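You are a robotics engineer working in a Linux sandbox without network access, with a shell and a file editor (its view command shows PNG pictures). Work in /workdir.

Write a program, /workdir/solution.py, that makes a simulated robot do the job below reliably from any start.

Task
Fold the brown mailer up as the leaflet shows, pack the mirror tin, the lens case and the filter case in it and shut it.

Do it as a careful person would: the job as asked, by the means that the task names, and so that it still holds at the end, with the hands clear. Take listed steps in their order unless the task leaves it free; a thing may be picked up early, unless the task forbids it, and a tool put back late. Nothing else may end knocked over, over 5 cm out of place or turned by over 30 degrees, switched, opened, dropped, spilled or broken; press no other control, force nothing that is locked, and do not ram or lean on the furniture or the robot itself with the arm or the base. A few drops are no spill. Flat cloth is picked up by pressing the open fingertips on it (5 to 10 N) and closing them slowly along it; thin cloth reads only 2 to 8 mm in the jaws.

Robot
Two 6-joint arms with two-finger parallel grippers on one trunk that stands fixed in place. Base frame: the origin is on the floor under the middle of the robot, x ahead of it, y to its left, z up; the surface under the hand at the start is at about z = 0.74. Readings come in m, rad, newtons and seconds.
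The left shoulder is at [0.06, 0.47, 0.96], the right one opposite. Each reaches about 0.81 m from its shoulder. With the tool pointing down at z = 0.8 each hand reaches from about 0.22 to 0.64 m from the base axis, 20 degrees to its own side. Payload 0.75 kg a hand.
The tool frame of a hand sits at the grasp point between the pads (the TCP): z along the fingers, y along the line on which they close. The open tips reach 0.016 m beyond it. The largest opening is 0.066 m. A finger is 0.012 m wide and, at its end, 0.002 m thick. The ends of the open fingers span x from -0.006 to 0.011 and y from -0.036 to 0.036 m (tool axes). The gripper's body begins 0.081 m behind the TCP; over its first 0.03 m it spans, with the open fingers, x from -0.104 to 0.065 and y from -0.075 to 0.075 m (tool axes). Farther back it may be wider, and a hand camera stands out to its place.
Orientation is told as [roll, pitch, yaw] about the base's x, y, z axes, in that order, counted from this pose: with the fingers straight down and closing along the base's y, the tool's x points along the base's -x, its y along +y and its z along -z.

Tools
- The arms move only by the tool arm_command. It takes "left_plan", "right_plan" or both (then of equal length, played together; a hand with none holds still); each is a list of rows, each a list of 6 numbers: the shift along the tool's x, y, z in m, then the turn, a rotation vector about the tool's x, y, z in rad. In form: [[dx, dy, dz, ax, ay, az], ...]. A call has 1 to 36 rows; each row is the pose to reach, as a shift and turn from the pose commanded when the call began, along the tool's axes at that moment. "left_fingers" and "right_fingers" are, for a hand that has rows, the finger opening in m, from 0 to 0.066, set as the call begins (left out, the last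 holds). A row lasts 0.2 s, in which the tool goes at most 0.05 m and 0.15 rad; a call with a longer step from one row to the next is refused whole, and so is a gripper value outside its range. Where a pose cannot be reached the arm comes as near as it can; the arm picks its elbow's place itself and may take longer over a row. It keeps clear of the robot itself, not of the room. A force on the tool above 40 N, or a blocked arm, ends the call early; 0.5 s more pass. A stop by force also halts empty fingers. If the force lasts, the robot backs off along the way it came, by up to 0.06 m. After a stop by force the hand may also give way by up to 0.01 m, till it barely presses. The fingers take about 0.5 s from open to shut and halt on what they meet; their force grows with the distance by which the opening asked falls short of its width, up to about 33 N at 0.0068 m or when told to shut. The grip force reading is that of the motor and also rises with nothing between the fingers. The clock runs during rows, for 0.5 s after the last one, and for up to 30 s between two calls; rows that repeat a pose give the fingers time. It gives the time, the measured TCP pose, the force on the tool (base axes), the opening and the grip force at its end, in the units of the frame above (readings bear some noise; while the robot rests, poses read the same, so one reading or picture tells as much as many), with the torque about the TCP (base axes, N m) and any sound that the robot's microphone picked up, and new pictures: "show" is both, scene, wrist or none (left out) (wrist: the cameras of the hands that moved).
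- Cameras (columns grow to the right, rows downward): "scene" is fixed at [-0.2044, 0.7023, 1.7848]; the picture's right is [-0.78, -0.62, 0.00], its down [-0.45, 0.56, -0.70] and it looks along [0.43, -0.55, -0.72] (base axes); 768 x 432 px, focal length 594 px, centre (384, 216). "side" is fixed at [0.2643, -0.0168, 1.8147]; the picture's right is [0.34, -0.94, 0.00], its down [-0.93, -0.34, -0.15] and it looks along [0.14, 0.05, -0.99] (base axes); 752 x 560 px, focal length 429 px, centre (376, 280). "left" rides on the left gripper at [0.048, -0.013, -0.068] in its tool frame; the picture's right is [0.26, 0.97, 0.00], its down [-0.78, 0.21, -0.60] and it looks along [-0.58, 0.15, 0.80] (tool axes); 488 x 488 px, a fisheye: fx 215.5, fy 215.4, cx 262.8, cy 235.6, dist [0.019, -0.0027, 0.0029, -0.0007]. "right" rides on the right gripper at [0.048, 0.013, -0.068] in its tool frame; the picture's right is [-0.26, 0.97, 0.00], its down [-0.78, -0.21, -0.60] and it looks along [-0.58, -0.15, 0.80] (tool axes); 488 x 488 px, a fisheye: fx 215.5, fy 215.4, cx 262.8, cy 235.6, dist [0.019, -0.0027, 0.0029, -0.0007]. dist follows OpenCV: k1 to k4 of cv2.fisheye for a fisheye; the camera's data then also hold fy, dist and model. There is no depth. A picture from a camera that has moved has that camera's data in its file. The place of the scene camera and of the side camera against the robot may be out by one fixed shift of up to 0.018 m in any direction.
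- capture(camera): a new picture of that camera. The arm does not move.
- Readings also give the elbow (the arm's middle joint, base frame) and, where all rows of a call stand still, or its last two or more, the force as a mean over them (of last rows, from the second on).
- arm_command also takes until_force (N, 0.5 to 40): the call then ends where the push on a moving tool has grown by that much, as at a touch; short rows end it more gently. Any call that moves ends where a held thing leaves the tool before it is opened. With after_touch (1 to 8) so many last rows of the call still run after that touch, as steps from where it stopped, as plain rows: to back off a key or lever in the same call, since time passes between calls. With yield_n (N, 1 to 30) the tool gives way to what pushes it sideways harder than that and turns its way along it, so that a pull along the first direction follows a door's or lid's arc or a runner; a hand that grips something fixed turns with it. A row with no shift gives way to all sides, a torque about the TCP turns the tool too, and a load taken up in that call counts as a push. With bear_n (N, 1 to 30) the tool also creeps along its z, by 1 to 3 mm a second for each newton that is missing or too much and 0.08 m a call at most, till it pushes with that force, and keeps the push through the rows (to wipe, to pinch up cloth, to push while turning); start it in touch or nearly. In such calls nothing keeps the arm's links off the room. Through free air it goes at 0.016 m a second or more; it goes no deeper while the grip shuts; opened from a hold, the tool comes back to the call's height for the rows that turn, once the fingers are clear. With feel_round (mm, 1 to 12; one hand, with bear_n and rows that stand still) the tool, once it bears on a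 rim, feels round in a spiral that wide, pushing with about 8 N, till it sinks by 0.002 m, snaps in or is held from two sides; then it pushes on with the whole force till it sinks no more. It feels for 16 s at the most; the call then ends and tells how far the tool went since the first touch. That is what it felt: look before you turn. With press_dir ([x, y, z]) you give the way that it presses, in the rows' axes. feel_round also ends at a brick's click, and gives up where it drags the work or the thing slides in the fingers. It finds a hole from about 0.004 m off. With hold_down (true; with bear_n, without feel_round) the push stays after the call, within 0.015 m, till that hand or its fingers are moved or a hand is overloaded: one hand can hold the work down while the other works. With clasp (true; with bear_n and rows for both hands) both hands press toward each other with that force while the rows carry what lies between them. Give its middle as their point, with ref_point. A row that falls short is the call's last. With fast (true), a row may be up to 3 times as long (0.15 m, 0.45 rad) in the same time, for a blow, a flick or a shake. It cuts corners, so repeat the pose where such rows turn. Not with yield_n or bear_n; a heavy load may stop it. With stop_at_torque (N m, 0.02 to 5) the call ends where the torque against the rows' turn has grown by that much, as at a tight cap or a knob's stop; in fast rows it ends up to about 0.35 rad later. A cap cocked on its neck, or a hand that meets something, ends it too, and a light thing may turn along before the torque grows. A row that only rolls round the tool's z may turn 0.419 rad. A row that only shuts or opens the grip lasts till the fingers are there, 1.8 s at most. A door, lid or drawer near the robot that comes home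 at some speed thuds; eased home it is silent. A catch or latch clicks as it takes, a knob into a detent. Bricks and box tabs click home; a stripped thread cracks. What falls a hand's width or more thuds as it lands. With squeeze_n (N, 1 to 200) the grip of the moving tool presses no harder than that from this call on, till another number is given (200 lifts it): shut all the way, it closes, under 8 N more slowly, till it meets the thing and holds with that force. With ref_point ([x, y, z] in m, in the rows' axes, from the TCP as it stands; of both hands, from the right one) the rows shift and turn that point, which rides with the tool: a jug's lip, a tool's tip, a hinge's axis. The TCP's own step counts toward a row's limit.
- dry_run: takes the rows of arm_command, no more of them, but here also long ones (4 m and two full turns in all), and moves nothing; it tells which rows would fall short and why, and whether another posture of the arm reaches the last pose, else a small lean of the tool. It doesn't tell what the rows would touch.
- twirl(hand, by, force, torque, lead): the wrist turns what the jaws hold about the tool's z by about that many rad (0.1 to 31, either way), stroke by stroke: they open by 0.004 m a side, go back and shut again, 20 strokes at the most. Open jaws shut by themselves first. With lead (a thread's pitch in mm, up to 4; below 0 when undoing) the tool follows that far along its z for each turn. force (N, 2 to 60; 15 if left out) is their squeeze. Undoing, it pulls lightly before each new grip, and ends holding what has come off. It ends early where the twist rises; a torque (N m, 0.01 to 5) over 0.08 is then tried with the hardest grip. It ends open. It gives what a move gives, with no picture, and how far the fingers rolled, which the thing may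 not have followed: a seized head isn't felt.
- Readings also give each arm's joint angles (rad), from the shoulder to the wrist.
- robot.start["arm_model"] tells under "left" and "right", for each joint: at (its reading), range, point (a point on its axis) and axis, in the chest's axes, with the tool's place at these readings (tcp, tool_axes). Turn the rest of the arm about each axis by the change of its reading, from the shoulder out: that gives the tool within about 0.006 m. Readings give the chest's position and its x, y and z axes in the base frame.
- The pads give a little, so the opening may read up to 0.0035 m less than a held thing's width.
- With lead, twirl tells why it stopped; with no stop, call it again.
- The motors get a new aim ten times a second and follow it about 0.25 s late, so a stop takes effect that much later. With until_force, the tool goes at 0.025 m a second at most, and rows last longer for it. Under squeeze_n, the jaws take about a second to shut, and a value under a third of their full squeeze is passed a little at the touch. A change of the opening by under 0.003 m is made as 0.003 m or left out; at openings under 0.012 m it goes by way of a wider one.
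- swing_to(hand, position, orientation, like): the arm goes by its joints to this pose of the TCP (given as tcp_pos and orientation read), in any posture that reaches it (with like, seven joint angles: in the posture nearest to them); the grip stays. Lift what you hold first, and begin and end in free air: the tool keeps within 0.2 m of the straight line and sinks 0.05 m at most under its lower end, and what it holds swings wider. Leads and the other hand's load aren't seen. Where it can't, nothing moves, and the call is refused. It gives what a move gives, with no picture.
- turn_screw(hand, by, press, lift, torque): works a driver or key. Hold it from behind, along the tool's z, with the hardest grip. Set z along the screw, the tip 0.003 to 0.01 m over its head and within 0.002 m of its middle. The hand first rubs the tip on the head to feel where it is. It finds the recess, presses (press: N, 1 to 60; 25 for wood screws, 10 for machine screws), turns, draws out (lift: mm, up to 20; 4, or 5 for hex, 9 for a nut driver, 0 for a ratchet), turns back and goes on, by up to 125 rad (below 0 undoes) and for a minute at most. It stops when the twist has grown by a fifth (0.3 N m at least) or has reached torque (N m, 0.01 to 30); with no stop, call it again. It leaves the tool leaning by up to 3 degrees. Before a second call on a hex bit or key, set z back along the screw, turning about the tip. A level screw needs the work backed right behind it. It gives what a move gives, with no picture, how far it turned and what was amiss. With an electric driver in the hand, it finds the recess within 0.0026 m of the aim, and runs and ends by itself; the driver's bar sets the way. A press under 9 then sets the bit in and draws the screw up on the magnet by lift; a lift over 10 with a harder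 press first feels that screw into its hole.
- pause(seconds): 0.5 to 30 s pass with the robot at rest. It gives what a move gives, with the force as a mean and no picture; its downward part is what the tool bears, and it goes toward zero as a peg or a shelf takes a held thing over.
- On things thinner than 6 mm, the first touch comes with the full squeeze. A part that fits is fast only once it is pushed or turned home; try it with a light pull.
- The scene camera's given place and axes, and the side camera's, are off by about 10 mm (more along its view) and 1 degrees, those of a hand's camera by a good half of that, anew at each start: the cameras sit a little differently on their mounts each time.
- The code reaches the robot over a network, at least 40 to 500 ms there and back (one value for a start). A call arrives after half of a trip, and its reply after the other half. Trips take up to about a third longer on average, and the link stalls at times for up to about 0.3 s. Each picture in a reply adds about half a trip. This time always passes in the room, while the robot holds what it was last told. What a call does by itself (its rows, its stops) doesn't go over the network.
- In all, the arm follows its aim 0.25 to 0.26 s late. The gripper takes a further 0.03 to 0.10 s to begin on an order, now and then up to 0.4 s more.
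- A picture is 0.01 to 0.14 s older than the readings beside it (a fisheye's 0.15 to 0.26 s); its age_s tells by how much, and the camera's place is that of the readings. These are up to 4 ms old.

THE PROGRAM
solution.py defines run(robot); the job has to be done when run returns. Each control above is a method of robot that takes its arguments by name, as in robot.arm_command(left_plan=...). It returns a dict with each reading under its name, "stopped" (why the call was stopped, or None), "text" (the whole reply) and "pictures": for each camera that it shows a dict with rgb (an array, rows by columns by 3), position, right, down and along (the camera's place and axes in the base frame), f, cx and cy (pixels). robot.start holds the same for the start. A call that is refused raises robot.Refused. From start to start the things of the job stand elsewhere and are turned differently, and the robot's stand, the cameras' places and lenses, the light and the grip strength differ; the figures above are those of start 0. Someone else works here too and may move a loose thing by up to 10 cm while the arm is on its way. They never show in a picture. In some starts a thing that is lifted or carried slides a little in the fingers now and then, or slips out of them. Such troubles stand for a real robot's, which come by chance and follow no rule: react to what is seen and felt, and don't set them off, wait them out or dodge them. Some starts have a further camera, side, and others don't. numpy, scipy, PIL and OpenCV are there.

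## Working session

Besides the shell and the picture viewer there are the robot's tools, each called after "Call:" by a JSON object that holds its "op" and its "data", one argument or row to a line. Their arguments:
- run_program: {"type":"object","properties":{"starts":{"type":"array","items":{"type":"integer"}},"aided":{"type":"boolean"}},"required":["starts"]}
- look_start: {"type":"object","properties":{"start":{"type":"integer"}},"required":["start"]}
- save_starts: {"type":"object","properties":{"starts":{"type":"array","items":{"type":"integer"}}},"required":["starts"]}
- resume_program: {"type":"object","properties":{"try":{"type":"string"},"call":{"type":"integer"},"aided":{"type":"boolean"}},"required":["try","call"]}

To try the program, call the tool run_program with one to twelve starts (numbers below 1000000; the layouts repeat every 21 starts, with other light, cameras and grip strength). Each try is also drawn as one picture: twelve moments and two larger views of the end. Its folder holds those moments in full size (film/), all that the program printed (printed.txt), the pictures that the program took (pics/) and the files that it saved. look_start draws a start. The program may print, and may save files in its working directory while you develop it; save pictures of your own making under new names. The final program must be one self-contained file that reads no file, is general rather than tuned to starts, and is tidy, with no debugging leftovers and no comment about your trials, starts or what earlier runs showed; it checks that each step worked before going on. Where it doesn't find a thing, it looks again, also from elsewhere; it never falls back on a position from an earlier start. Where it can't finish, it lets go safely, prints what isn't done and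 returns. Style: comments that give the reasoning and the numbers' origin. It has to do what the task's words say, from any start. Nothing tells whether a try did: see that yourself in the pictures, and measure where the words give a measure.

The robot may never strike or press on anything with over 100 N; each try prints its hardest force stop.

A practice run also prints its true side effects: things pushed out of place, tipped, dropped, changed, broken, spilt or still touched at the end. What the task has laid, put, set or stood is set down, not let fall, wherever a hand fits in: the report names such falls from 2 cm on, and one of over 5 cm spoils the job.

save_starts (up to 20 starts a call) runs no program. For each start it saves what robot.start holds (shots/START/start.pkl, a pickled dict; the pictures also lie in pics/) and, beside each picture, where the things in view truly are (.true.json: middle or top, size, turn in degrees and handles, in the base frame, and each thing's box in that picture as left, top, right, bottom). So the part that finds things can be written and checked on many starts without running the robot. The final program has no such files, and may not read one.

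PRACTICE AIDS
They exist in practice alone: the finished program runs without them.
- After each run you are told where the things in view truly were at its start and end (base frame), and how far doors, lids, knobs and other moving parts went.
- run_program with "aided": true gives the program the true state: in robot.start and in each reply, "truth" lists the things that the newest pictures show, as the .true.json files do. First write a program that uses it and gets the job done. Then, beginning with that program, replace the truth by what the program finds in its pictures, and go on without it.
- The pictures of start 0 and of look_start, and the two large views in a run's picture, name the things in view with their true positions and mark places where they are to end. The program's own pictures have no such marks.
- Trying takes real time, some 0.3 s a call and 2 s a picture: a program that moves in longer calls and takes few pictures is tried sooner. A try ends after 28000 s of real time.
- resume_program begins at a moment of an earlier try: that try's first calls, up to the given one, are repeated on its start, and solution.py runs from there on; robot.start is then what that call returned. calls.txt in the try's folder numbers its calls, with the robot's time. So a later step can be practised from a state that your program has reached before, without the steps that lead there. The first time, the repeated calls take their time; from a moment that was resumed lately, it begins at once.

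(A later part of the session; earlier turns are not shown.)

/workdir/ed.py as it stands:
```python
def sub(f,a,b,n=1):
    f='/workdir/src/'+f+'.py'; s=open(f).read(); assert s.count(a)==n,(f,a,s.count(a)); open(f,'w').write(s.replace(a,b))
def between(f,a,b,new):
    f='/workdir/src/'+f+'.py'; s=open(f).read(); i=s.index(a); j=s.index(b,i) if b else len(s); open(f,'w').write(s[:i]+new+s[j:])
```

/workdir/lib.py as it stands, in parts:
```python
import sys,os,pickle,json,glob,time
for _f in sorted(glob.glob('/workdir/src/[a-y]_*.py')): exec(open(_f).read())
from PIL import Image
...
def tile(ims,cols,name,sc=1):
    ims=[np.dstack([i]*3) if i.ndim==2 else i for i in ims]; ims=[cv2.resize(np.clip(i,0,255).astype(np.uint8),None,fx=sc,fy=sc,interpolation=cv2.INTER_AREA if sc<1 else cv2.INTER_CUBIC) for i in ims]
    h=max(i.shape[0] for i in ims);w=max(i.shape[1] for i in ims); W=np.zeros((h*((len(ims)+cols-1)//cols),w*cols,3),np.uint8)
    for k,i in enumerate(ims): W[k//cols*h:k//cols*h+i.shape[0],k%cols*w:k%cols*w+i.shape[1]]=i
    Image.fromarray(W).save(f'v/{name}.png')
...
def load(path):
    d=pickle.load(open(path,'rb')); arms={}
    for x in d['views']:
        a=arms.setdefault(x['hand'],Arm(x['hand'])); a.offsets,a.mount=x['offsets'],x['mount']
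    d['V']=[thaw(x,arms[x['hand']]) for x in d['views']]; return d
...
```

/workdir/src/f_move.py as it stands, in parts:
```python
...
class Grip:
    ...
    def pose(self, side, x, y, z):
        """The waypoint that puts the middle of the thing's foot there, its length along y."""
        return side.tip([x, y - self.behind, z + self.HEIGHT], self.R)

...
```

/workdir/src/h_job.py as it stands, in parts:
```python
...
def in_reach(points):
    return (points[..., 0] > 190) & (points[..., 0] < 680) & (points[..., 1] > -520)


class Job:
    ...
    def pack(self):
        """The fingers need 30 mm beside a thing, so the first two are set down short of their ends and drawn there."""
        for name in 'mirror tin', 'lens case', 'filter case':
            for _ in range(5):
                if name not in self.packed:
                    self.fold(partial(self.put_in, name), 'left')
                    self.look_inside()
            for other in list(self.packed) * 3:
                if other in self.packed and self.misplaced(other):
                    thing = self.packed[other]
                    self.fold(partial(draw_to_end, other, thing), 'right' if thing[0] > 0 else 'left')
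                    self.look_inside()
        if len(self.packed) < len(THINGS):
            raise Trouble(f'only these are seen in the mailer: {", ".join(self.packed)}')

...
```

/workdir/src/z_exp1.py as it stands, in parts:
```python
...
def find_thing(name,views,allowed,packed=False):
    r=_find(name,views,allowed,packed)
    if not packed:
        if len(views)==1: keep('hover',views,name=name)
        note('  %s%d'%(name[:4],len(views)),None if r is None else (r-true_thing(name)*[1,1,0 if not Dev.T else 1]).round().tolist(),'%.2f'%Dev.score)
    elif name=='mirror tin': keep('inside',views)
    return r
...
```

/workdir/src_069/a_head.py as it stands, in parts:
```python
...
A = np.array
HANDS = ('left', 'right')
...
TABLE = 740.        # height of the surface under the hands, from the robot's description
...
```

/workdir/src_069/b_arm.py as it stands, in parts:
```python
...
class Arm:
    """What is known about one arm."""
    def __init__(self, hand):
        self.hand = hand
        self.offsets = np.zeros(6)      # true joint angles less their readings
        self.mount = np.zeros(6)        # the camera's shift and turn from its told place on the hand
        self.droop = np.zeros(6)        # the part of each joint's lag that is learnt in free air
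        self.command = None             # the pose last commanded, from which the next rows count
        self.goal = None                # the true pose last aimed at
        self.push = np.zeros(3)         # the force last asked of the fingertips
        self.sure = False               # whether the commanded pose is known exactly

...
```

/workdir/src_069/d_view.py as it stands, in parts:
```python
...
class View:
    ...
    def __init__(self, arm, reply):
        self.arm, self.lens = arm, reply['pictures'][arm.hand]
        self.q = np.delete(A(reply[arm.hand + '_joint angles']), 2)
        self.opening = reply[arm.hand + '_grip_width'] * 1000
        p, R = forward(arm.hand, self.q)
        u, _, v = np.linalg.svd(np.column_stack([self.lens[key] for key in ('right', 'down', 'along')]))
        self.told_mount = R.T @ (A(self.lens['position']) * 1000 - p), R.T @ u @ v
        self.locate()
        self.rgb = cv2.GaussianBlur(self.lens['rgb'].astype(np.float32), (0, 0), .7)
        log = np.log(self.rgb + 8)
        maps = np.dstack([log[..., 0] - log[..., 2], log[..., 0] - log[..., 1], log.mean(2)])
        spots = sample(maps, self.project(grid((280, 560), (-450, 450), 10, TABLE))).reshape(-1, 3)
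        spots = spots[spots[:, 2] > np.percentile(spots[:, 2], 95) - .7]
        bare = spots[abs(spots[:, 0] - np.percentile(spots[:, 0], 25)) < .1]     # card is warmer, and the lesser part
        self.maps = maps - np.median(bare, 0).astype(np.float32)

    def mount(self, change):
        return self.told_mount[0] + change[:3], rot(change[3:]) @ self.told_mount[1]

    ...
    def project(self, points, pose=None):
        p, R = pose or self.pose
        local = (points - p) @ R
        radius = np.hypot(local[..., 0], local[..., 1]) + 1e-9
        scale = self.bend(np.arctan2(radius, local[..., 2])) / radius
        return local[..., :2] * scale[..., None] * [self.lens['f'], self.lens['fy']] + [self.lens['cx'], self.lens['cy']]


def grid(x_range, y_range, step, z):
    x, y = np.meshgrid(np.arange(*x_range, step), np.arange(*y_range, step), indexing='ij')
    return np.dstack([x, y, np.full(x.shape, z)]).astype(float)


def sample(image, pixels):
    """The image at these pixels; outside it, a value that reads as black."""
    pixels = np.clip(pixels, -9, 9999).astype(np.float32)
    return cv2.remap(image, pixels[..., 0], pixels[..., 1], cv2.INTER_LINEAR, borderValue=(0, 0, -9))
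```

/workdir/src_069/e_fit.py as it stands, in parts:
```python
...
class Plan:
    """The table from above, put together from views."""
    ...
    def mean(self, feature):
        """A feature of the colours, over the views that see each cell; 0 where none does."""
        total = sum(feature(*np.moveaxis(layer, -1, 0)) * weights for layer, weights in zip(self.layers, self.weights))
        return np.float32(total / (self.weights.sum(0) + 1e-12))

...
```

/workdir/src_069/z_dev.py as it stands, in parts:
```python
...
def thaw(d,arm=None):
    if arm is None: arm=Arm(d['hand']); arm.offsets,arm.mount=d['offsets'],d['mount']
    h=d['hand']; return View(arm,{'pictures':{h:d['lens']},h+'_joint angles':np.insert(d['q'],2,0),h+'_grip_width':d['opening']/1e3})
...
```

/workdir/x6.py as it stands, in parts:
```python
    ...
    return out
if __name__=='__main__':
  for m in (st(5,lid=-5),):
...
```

```bash
cd /workdir; ls runs/072_start57/{hover,survey}_*; python3 - <<'E'
from lib import *
fs=sorted(glob.glob('runs/072_start57/hover_*'))
ims=[]
for f in fs:
    d=load(f)
    if d['name']=='mirror tin' and len(ims)<6:
        v=d['V'][0]; im=v.lens['rgb'].copy(); u=v.project(A([[562.,444,756]]))[0]; cv2.circle(im,tuple(np.round(u).astype(int)),3,(255,0,0),-1); cv2.putText(im,f[-7:-4]+' '+v.arm.hand,(5,20),0,.6,(255,255,0),2); ims.append(im)
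tile(ims,3,'a')
E
```

```text
runs/072_start57/hover_020.pkl
runs/072_start57/hover_313.pkl
runs/072_start57/hover_331.pkl
runs/072_start57/hover_333.pkl
runs/072_start57/hover_335.pkl
runs/072_start57/hover_345.pkl
runs/072_start57/hover_356.pkl
runs/072_start57/hover_357.pkl
runs/072_start57/hover_371.pkl
runs/072_start57/hover_379.pkl
runs/072_start57/hover_405.pkl
runs/072_start57/hover_436.pkl
runs/072_start57/hover_438.pkl
runs/072_start57/hover_440.pkl
runs/072_start57/hover_442.pkl
runs/072_start57/hover_451.pkl
runs/072_start57/hover_463.pkl
runs/072_start57/hover_473.pkl
runs/072_start57/hover_485.pkl
runs/072_start57/hover_501.pkl
runs/072_start57/hover_512.pkl
runs/072_start57/hover_524.pkl
runs/072_start57/hover_534.pkl
runs/072_start57/hover_536.pkl
runs/072_start57/hover_538.pkl
runs/072_start57/hover_549.pkl
runs/072_start57/survey_018.pkl
runs/072_start57/survey_061.pkl
```

View /workdir/v/a.png

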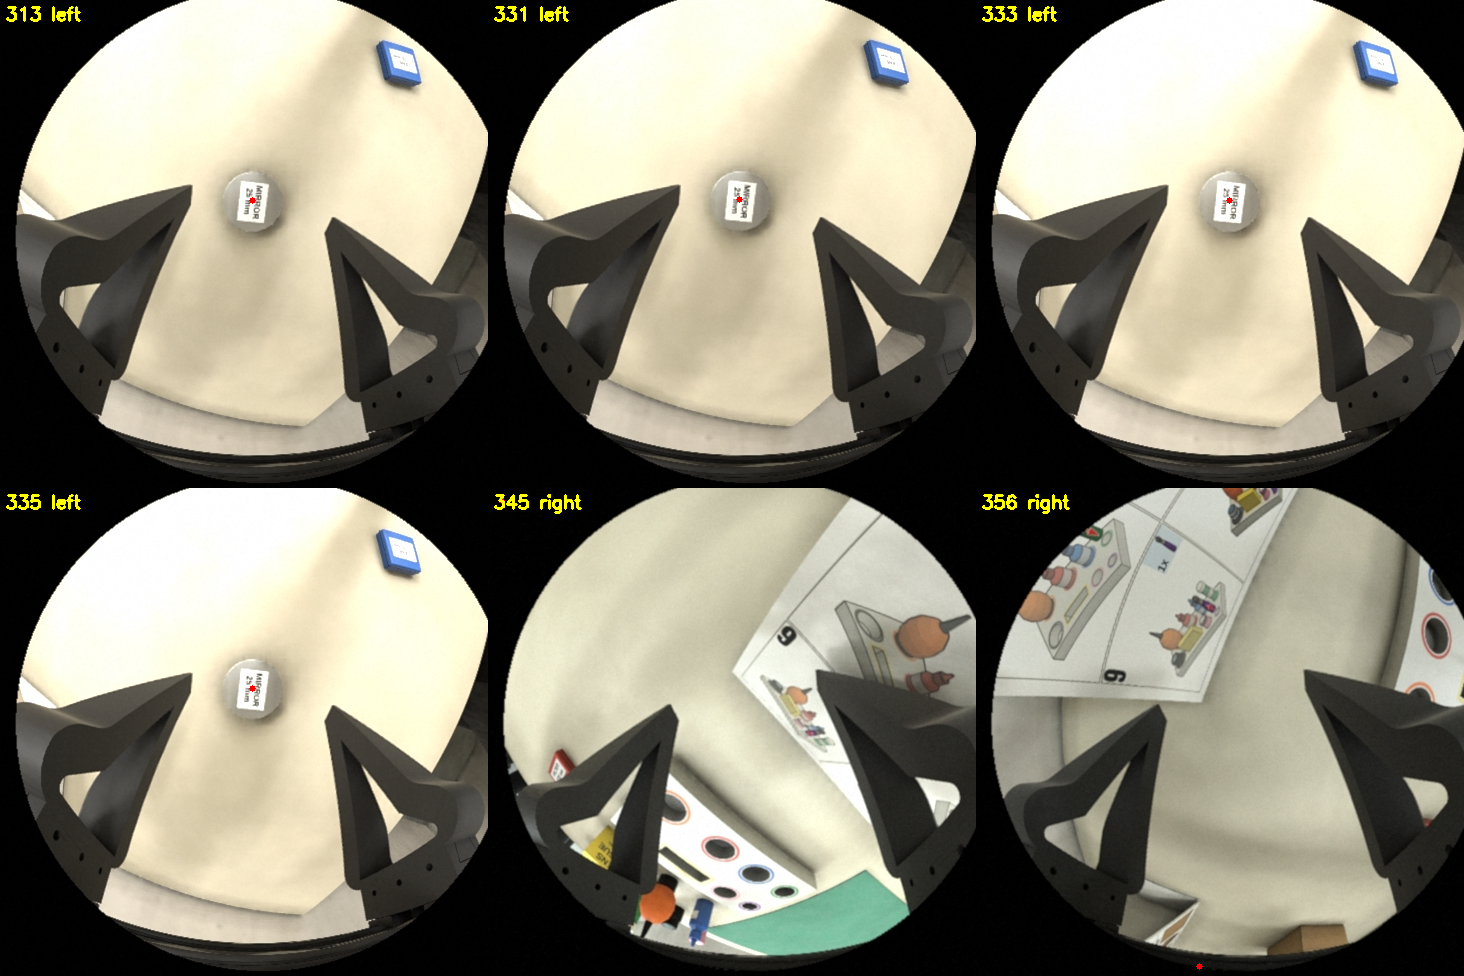

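```bash
cd /workdir; cat > x21.py <<'E'
# clipping and the table's reference colour, view by view
from lib import *
def ref(v,skip):
    log=np.log(v.rgb+8); maps=np.dstack([log[...,0]-log[...,2],log[...,0]-log[...,1],log.mean(2)])
    px=v.project(grid((280,560),(-450,450),10,TABLE)); spots=sample(maps,px).reshape(-1,3); top=sample(v.rgb,px).reshape(-1,3).max(1)
    k=spots[:,2]>np.percentile(spots[:,2],95)-.7; frac=np.mean(top[k]>250)
    if skip: k&=top<=250
    spots=spots[k]; bare=spots[abs(spots[:,0]-np.percentile(spots[:,0],25))<.1]
    return np.r_[np.median(bare,0),frac,k.sum()]
for run in sorted(glob.glob('runs/072_*')+glob.glob('runs/069_*')):
    R={h:[] for h in HANDS}
    for f in sorted(glob.glob(run+'/*_???.pkl')):
        if 'state' in f or ('look' in f and int(f[-7:-4])%3): continue
        for v in load(f)['V']: R[v.arm.hand].append(np.r_[ref(v,0),ref(v,1)])
    out=run[5:]
    for h in HANDS:
        r=A(R[h]); out+=' | %s clip %s old %s new %s'%(h[0],np.percentile(r[:,3],[50,100]).round(2),np.percentile(r[:,0],[0,50,100]).round(2),np.percentile(r[:,5],[0,50,100]).round(2))
    print(out)
E
time python3 x21.py
```

```text
069_start22 | l clip [0.   0.22] old [0.17 0.18 0.22] new [0.17 0.18 0.22] | r clip [0.   0.13] old [0.25 0.28 0.29] new [0.25 0.28 0.29]
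069_start23 | l clip [0.   0.12] old [0.19 0.21 0.24] new [0.19 0.21 0.24] | r clip [0. 0.] old [0.22 0.25 0.26] new [0.22 0.25 0.26]
069_start24 | l clip [0.04 0.47] old [0.15 0.2  0.23] new [0.19 0.21 0.46] | r clip [0. 0.] old [0.22 0.23 0.24] new [0.22 0.23 0.24]
069_start26 | l clip [0.   0.04] old [0.2  0.22 0.24] new [0.2  0.22 0.24] | r clip [0.06 0.45] old [0.18 0.24 0.25] new [0.23 0.25 0.25]
069_start30 | l clip [0. 0.] old [0.26 0.27 0.29] new [0.26 0.27 0.29] | r clip [0.   0.01] old [0.26 0.27 0.28] new [0.26 0.27 0.28]
069_start31 | l clip [0.   0.05] old [0.2  0.2  0.22] new [0.2  0.2  0.22] | r clip [0.   0.01] old [0.21 0.22 0.23] new [0.21 0.22 0.23]
069_start32 | l clip [0. 0.] old [0.12 0.13 0.15] new [0.12 0.13 0.15] | r clip [0.  0.2] old [0.18 0.2  0.21] new [0.18 0.2  0.21]
069_start35 | l clip [0.   0.05] old [0.2  0.21 0.24] new [0.2  0.21 0.24] | r clip [0. 0.] old [0.22 0.23 0.24] new [0.22 0.23 0.24]
069_start36 | l clip [0. 0.] old [0.07 0.08 0.11] new [0.07 0.08 0.11] | r clip [0. 0.] old [0.18 0.19 0.21] new [0.18 0.19 0.21]
069_start40 | l clip [0.   0.01] old [0.22 0.22 0.25] new [0.22 0.22 0.25] | r clip [0.   0.01] old [0.13 0.14 0.15] new [0.13 0.14 0.15]
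072_start51 | l clip [0. 0.] old [0.15 0.16 0.17] new [0.15 0.16 0.17] | r clip [0. 0.] old [0.17 0.19 0.2 ] new [0.17 0.19 0.2 ]
072_start52 | l clip [0.   0.29] old [0.24 0.29 0.3 ] new [0.24 0.29 0.31] | r clip [0.   0.16] old [0.22 0.25 0.26] new [0.23 0.25 0.26]
072_start53 | l clip [0.11 0.47] old [0.17 0.24 0.29] new [0.23 0.27 0.31] | r clip [0.   0.22] old [0.25 0.28 0.29] new [0.25 0.28 0.29]
072_start54 | l clip [0.03 0.42] old [0.16 0.21 0.22] new [0.2  0.21 0.46] | r clip [0.   0.29] old [0.09 0.1  0.11] new [0.09 0.1  0.11]
072_start55 | l clip [0.   0.45] old [0.24 0.27 0.28] new [0.25 0.27 0.28] | r clip [0.   0.14] old [0.15 0.17 0.17] new [0.15 0.17 0.17]
072_start56 | l clip [0.  0.4] old [0.25 0.26 0.29] new [0.25 0.26 0.53] | r clip [0.  0.2] old [0.27 0.28 0.28] new [0.27 0.28 0.28]
072_start57 | l clip [0.52 0.97] old [0.   0.1  0.21] new [0.03 0.22 0.46] | r clip [0.   0.37] old [0.14 0.16 0.17] new [0.14 0.16 0.17]
072_start58 | l clip [0.   0.29] old [0.25 0.27 0.29] new [0.25 0.27 0.29] | r clip [0.   0.21] old [0.31 0.33 0.34] new [0.32 0.33 0.34]
072_start59 | l clip [0.04 0.29] old [0.28 0.28 0.31] new [0.28 0.29 0.31] | r clip [0. 0.] old [0.19 0.21 0.22] new [0.19 0.21 0.22]
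072_start60 | l clip [0. 0.] old [0.22 0.22 0.24] new [0.22 0.22 0.24] | r clip [0.   0.01] old [0.24 0.24 0.25] new [0.24 0.24 0.25]
real	0m58.399s
user	0m48.610s
sys	0m8.812s
```

```bash
cd /workdir; cp -r src src_072; python3 - <<'E'
from ed import *
between('d_view','        spots = sample(maps, self.project(grid(','    def mount(self, change):','''        glare = np.uint8(self.rgb.max(2) > 250)
        spots = sample(np.dstack([maps, glare]), self.project(grid((280, 560), (-450, 450), 10, TABLE))).reshape(-1, 4)
        spots = spots[spots[:, 2] > np.percentile(spots[:, 2], 95) - .7]
        table = bare_table(spots)
        # Overexposed table reads white, and so cooler than it is. The rest of it, and this camera's other pictures, tell
        # its colour. Glare that is larger than a label seen from near by (1500 px) is given that colour.
        if np.sum(spots[:, 3] == 0) > 30:
            arm.tints.append(bare_table(spots[spots[:, 3] == 0])[:2])
            table[:2] = arm.tints[-1]
        if arm.tints:
            table[:2] = np.clip(table[:2], *np.median(arm.tints, 0) + [[-.03], [.03]])
        self.maps = maps - table
        _, patches, sizes, _ = cv2.connectedComponentsWithStats(glare)
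        wide = (sizes[patches, cv2.CC_STAT_AREA] > 2500) & (glare > 0)
        self.maps[wide, :2] = np.maximum(self.maps[wide, :2], 0)

''')
sub('d_view','def grid(x_range','''def bare_table(spots):
    """The table's colour among these samples: card is warmer, and the lesser part."""
    return np.median(spots[abs(spots[:, 0] - np.percentile(spots[:, 0], 25)) < .1, :3], 0)


def grid(x_range''')
sub('b_arm',"        self.droop = np.zeros(6) ","        self.tints = []                 # the table's colour in each picture of this camera\n        self.droop = np.zeros(6) ")
E
cat > x22.py <<'E'
# scores of the true thing and of the best false hit in all saved hover and survey views
import sys
src=open('lib.py').read().replace('/workdir/src/[a-y]',f'/workdir/{sys.argv[1]}/[a-y]'); exec(src)
def load2(path,arms):
    d=pickle.load(open(path,'rb'))
    for x in d['views']: a=arms[x['hand']]; a.offsets,a.mount=x['offsets'],x['mount']
    d['V']=[thaw(x,arms[x['hand']]) for x in d['views']]; return d
_b=Plan.best; last={}
def best(s,sc): r=_b(s,sc); last['r']=r; return r
Plan.best=best
if __name__=='__main__':
  for run in sorted(sum((glob.glob('runs/'+p) for p in sys.argv[2:]),[])):
    arms={h:Arm(h) for h in HANDS}; out=run[5:]+' '
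    for f in sorted(glob.glob(run+'/survey_*')+glob.glob(run+'/hover_*'),key=lambda f:f[-7:]):
        d=load2(f,arms)
        if d.get('name','mirror tin')!='mirror tin': continue
        t=A(d['T']['mirror tin']['centre'][:2])*1e3; hover='hover' in f
        if hover and np.linalg.norm(d['V'][0].pose[0][:2]-t)>250: 
            find_thing('mirror tin',d['V'],lambda p:np.linalg.norm(p-d['V'][0].pose[0][:2],axis=-1)<200); out+='X%.2f '%last['r'][3]; continue
        find_thing('mirror tin',d['V'],lambda p:np.linalg.norm(p-t,axis=-1)<25); a=last['r']
        find_thing('mirror tin',d['V'],lambda p:(np.linalg.norm(p-t,axis=-1)>45)&((np.linalg.norm(p-t,axis=-1)<150) if hover else in_reach(p))); b=last['r']
        out+='%s%.2f/%.2f%s '%('h' if hover else 'S',a[3],b[3],'(%.0f,%.0f)'%b[:2] if b[3]>.25 else '')
    print(out)
E
(python3 x22.py src_072 '072_*' '069_*' > tmp/old.txt &  python3 x22.py src '072_*' '069_*' > tmp/new.txt; wait); paste -d'\n' tmp/old.txt tmp/new.txt
```

```text
069_start22 S0.72/0.41(668,-42) h0.72/0.04 S0.72/0.43(192,-136) h0.63/0.03 
069_start22 S0.72/0.40(668,-42) h0.72/0.04 S0.72/0.43(192,-136) h0.63/0.03 
069_start23 S0.64/0.25(238,-132) h0.78/0.05 S0.66/0.32(230,-156) h0.69/0.04 
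069_start23 S0.65/0.25(238,-132) h0.78/0.05 S0.66/0.32(230,-156) h0.69/0.04 
069_start24 S0.82/0.44(198,-518) S0.72/0.41(194,-470) h0.72/0.05 h0.76/0.13 h0.45/0.19 h0.76/0.17 
069_start24 S0.79/0.42(198,-518) S0.73/0.41(194,-468) h0.72/0.05 h0.75/0.08 h0.45/0.19 h0.76/0.17 
069_start26 S0.71/0.34(496,-512) S0.74/0.34(230,-160) h0.75/0.05 
069_start26 S0.71/0.45(514,-518) S0.74/0.45(514,-518) h0.75/0.05 
069_start30 S0.70/0.46(660,-498) S0.74/0.47(662,-496) h0.79/0.06 
069_start30 S0.70/0.46(660,-498) S0.74/0.47(662,-496) h0.79/0.06 
069_start31 S0.73/0.29(678,-20) h0.71/0.03 S0.72/0.32(220,-158) h0.68/0.02 
069_start31 S0.73/0.29(678,-20) h0.71/0.03 S0.72/0.32(220,-158) h0.68/0.02 
069_start32 S0.66/0.35(620,48) S0.67/0.33(620,48) h0.62/0.06 
069_start32 S0.66/0.35(620,48) S0.67/0.33(620,48) h0.62/0.06 
069_start35 S0.62/0.34(626,-30) h0.72/0.27(628,96) S0.66/0.32(624,-30) h0.65/0.02 
069_start35 S0.62/0.34(626,-30) h0.72/0.27(628,96) S0.66/0.33(624,-30) h0.65/0.02 
069_start36 S0.61/0.37(664,-496) S0.57/0.35(664,-496) h0.66/0.02 
069_start36 S0.61/0.37(664,-496) S0.57/0.35(664,-496) h0.66/0.02 
069_start40 S0.78/0.35(192,-484) h0.74/0.06 S0.67/0.37(192,-478) h0.65/0.02 
069_start40 S0.78/0.35(192,-484) h0.74/0.06 S0.67/0.37(192,-478) h0.65/0.02 
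072_start51 S0.70/0.36(662,-496) S0.71/0.36(662,-498) h0.78/0.05 
072_start51 S0.70/0.36(662,-496) S0.71/0.36(662,-498) h0.78/0.05 
072_start52 S0.75/0.37(678,-18) h0.73/0.03 S0.71/0.36(678,-18) h0.64/0.09 
072_start52 S0.75/0.38(678,-18) h0.73/0.03 S0.71/0.36(678,-18) h0.72/0.08 
072_start53 S0.65/0.43(616,286) S0.71/0.43(616,286) h0.56/0.06 
072_start53 S0.71/0.33(614,288) S0.76/0.33(614,288) h0.56/0.06 
072_start54 S0.65/0.28(678,-108) h0.74/0.04 S0.69/0.43(238,-298) h0.76/0.11 
072_start54 S0.51/0.26(678,-108) h0.73/0.05 S0.68/0.42(238,-298) h0.76/0.04 
072_start55 S0.72/0.40(668,-74) h0.74/0.07 S0.54/0.38(666,-74) h0.53/0.04 
072_start55 S0.71/0.37(668,-74) h0.74/0.07 S0.68/0.33(192,-494) h0.53/0.04 
072_start56 S0.63/0.43(628,-32) h0.72/0.24 S0.67/0.38(626,-30) h0.63/0.04 
072_start56 S0.65/0.43(628,-32) h0.72/0.24 S0.67/0.37(626,-30) h0.63/0.04 
072_start57 S0.30/0.46(664,-496) S0.45/0.45(192,-228) h0.04/0.04 h0.05/0.04 h0.00/0.00 h0.00/0.00 X0.35 X0.38 X0.32 h-0.00/0.00 h0.02/0.04 h0.05/0.04 h0.00/0.00 h0.69/0.08 h0.08/0.05 X0.15 h0.15/0.00 X0.27 X0.27 X0.13 X0.15 h0.04/0.04 h0.02/0.04 h-0.00/0.00 X0.12 
072_start57 S0.12/0.47(520,376) S-0.00/0.43(556,234) h0.19/0.39(422,458) h0.20/0.29(420,458) h0.18/0.47(422,456) h0.19/0.47(422,456) X0.35 X0.38 X0.32 h-0.00/0.04 h0.20/0.45(420,458) h0.19/0.29(420,460) h0.34/0.31(652,502) h0.08/0.37(474,342) h0.17/0.29(506,554) X0.15 h0.23/0.45(428,394) X0.27 X0.27 X0.13 X0.16 h0.22/0.39(420,458) h0.22/0.43(420,458) h-0.00/0.01 X0.12 
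072_start58 S0.62/0.33(658,194) S0.64/0.31(658,198) h0.54/0.04 h0.54/0.08 h0.74/0.15 
072_start58 S0.62/0.33(658,194) S0.64/0.31(226,-164) h0.54/0.04 h0.54/0.08 h0.74/0.15 
072_start59 S0.73/0.44(192,-518) h0.70/0.01 S0.71/0.41(192,-486) h0.59/0.09 
072_start59 S0.73/0.44(194,-518) h0.70/0.01 S0.71/0.41(192,-486) h0.59/0.09 
072_start60 S0.73/0.22 S0.74/0.30(240,-298) h0.74/0.16 
072_start60 S0.73/0.22 S0.74/0.30(240,-298) h0.74/0.16 
```

```bash
cd /workdir; python3 - <<'E'
from lib import *
d=load('runs/072_start57/hover_313.pkl'); v=d['V'][0]; rgb=v.lens['rgb'].astype(float)
for y in range(30,400,20):
    c=v.rgb[y,200 if y<170 else 225 if y<240 else 240]; print(y,c.round(),round(float(np.log((c[0]+8)/(c[2]+8))),2))
print('tin',v.rgb[200,228:280:4].round().tolist())
ims=[]
for f,i in (('runs/072_start57/hover_313.pkl',0),('runs/072_start57/survey_018.pkl',2),('runs/072_start57/survey_018.pkl',4),('runs/072_start57/survey_061.pkl',0)):
    v=load(f)['V'][i]; log=np.log(v.rgb+8); w=log[...,0]-log[...,2]
    ims+=[v.lens['rgb'],cv2.applyColorMap(np.uint8(np.clip((w+.1)/.6*255,0,255)),cv2.COLORMAP_TURBO)[...,::-1]]
tile(ims[::2]+ims[1::2],4,'a',.8)
E
```

```text
30 [255. 255. 242.] 0.05
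50 [255. 255. 234.] 0.08
70 [254. 254. 237.] 0.07
90 [255. 255. 229.] 0.1
110 [255. 255. 233.] 0.09
130 [255. 255. 224.] 0.12
150 [255. 252. 217.] 0.16
170 [232. 221. 188.] 0.2
190 [204. 197. 178.] 0.13
210 [176. 169. 152.] 0.14
230 [189. 179. 148.] 0.23
250 [193. 181. 149.] 0.24
270 [203. 189. 159.] 0.23
290 [205. 191. 160.] 0.23
310 [201. 188. 157.] 0.23
330 [200. 189. 158.] 0.23
350 [222. 208. 178.] 0.21
370 [229. 216. 184.] 0.21
390 [231. 218. 186.] 0.21
tin [[186.0, 181.0, 165.0], [180.0, 176.0, 160.0], [174.0, 169.0, 153.0], [254.0, 254.0, 250.0], [247.0, 246.0, 243.0], [175.0, 174.0, 168.0], [255.0, 254.0, 249.0], [191.0, 188.0, 179.0], [213.0, 210.0, 199.0], [255.0, 255.0, 246.0], [153.0, 148.0, 133.0], [142.0, 136.0, 122.0], [138.0, 132.0, 119.0]]
```

View /workdir/v/a.png

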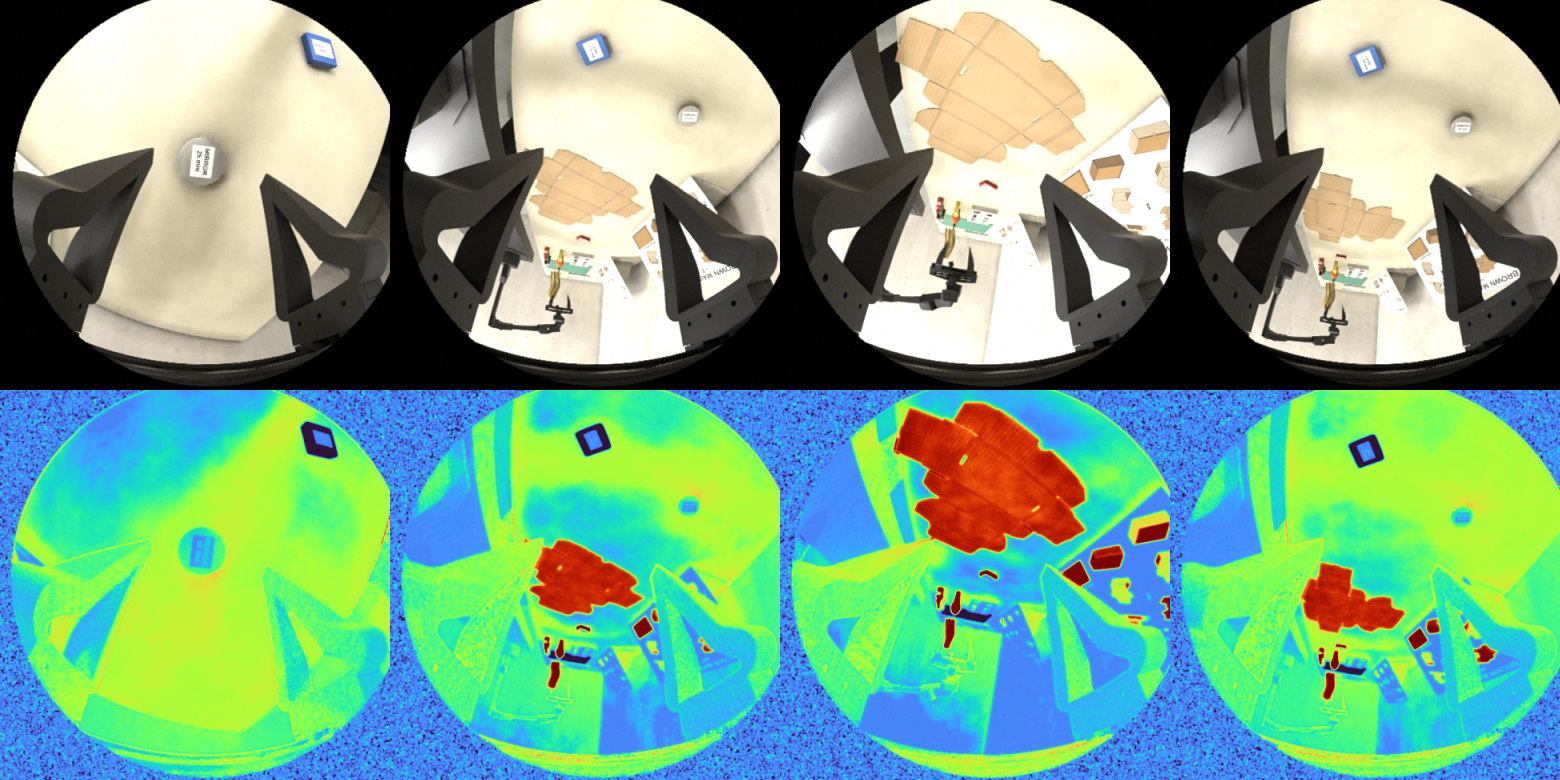

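```bash
cd /workdir; ls; diff -r src src_072; wc -l src/*
```

```text
build.py
calib003.pkl
chk.py
dev
e60.py
ed.py
fake.py
geom0.py
jl.py
lg.py
lib.py
mk.py
mont.py
pics
runs
shots
showtruth.py
solution.py
src
src_056
src_057
src_058
src_059
src_060
src_069
src_072
start0
t1.py
t10.py
t11.py
t12.py
t13.py
t14.py
t15.py
t16.py
t17.py
t18.py
t19.py
t2.py
t20.py
t21.py
t22.py
t23.py
t24.py
t3.py
t4.py
t5.py
t6.py
t7.py
t8.py
t9.py
tmp
tr.py
u1.py
u10.py
u2.py
u3.py
u4.py
u5.py
u6.py
u7.py
u8.py
u9.py
v
w1.py
w2.py
w3.py
w4.py
w5.py
w6.py
w7.py
w8.py
w9.py
x1.py
x10.py
x11.py
x12.py
x13.py
x14.py
x15.py
x16.py
x17.py
x18.py
x19.py
x2.py
x20.py
x21.py
x22.py
x3.py
x4.py
x5.py
x6.py
x7.py
x8.py
x9.py
diff -r src/b_arm.py src_072/b_arm.py
67d66
<         self.tints = []                 # the table's colour in each picture of this camera
diff -r src/d_view.py src_072/d_view.py
20,21c20
<         glare = np.uint8(self.rgb.max(2) > 250)
<         spots = sample(np.dstack([maps, glare]), self.project(grid((280, 560), (-450, 450), 10, TABLE))).reshape(-1, 4)
---
>         spots = sample(maps, self.project(grid((280, 560), (-450, 450), 10, TABLE))).reshape(-1, 3)
23,34c22,23
<         table = bare_table(spots)
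<         # Overexposed table reads white, and so cooler than it is. The rest of it, and this camera's other pictures, tell
<         # its colour. Glare that is larger than a label seen from near by (1500 px) is given that colour.
<         if np.sum(spots[:, 3] == 0) > 30:
<             arm.tints.append(bare_table(spots[spots[:, 3] == 0])[:2])
<             table[:2] = arm.tints[-1]
<         if arm.tints:
<             table[:2] = np.clip(table[:2], *np.median(arm.tints, 0) + [[-.03], [.03]])
<         self.maps = maps - table
<         _, patches, sizes, _ = cv2.connectedComponentsWithStats(glare)
<         wide = (sizes[patches, cv2.CC_STAT_AREA] > 2500) & (glare > 0)
<         self.maps[wide, :2] = np.maximum(self.maps[wide, :2], 0)
---
>         bare = spots[abs(spots[:, 0] - np.percentile(spots[:, 0], 25)) < .1]     # card is warmer, and the lesser part
>         self.maps = maps - np.median(bare, 0).astype(np.float32)
56,60d44
< 
< 
< def bare_table(spots):
<     """The table's colour among these samples: card is warmer, and the lesser part."""
<     return np.median(spots[abs(spots[:, 0] - np.percentile(spots[:, 0], 25)) < .1, :3], 0)
    69 src/a_head.py
   285 src/b_arm.py
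   125 src/c_model.py
    73 src/d_view.py
   284 src/e_fit.py
   113 src/f_move.py
   514 src/g_fold.py
   430 src/h_job.py
    31 src/z_dev.py
     4 src/z_e2.py
    79 src/z_exp1.py
  2007 total
```

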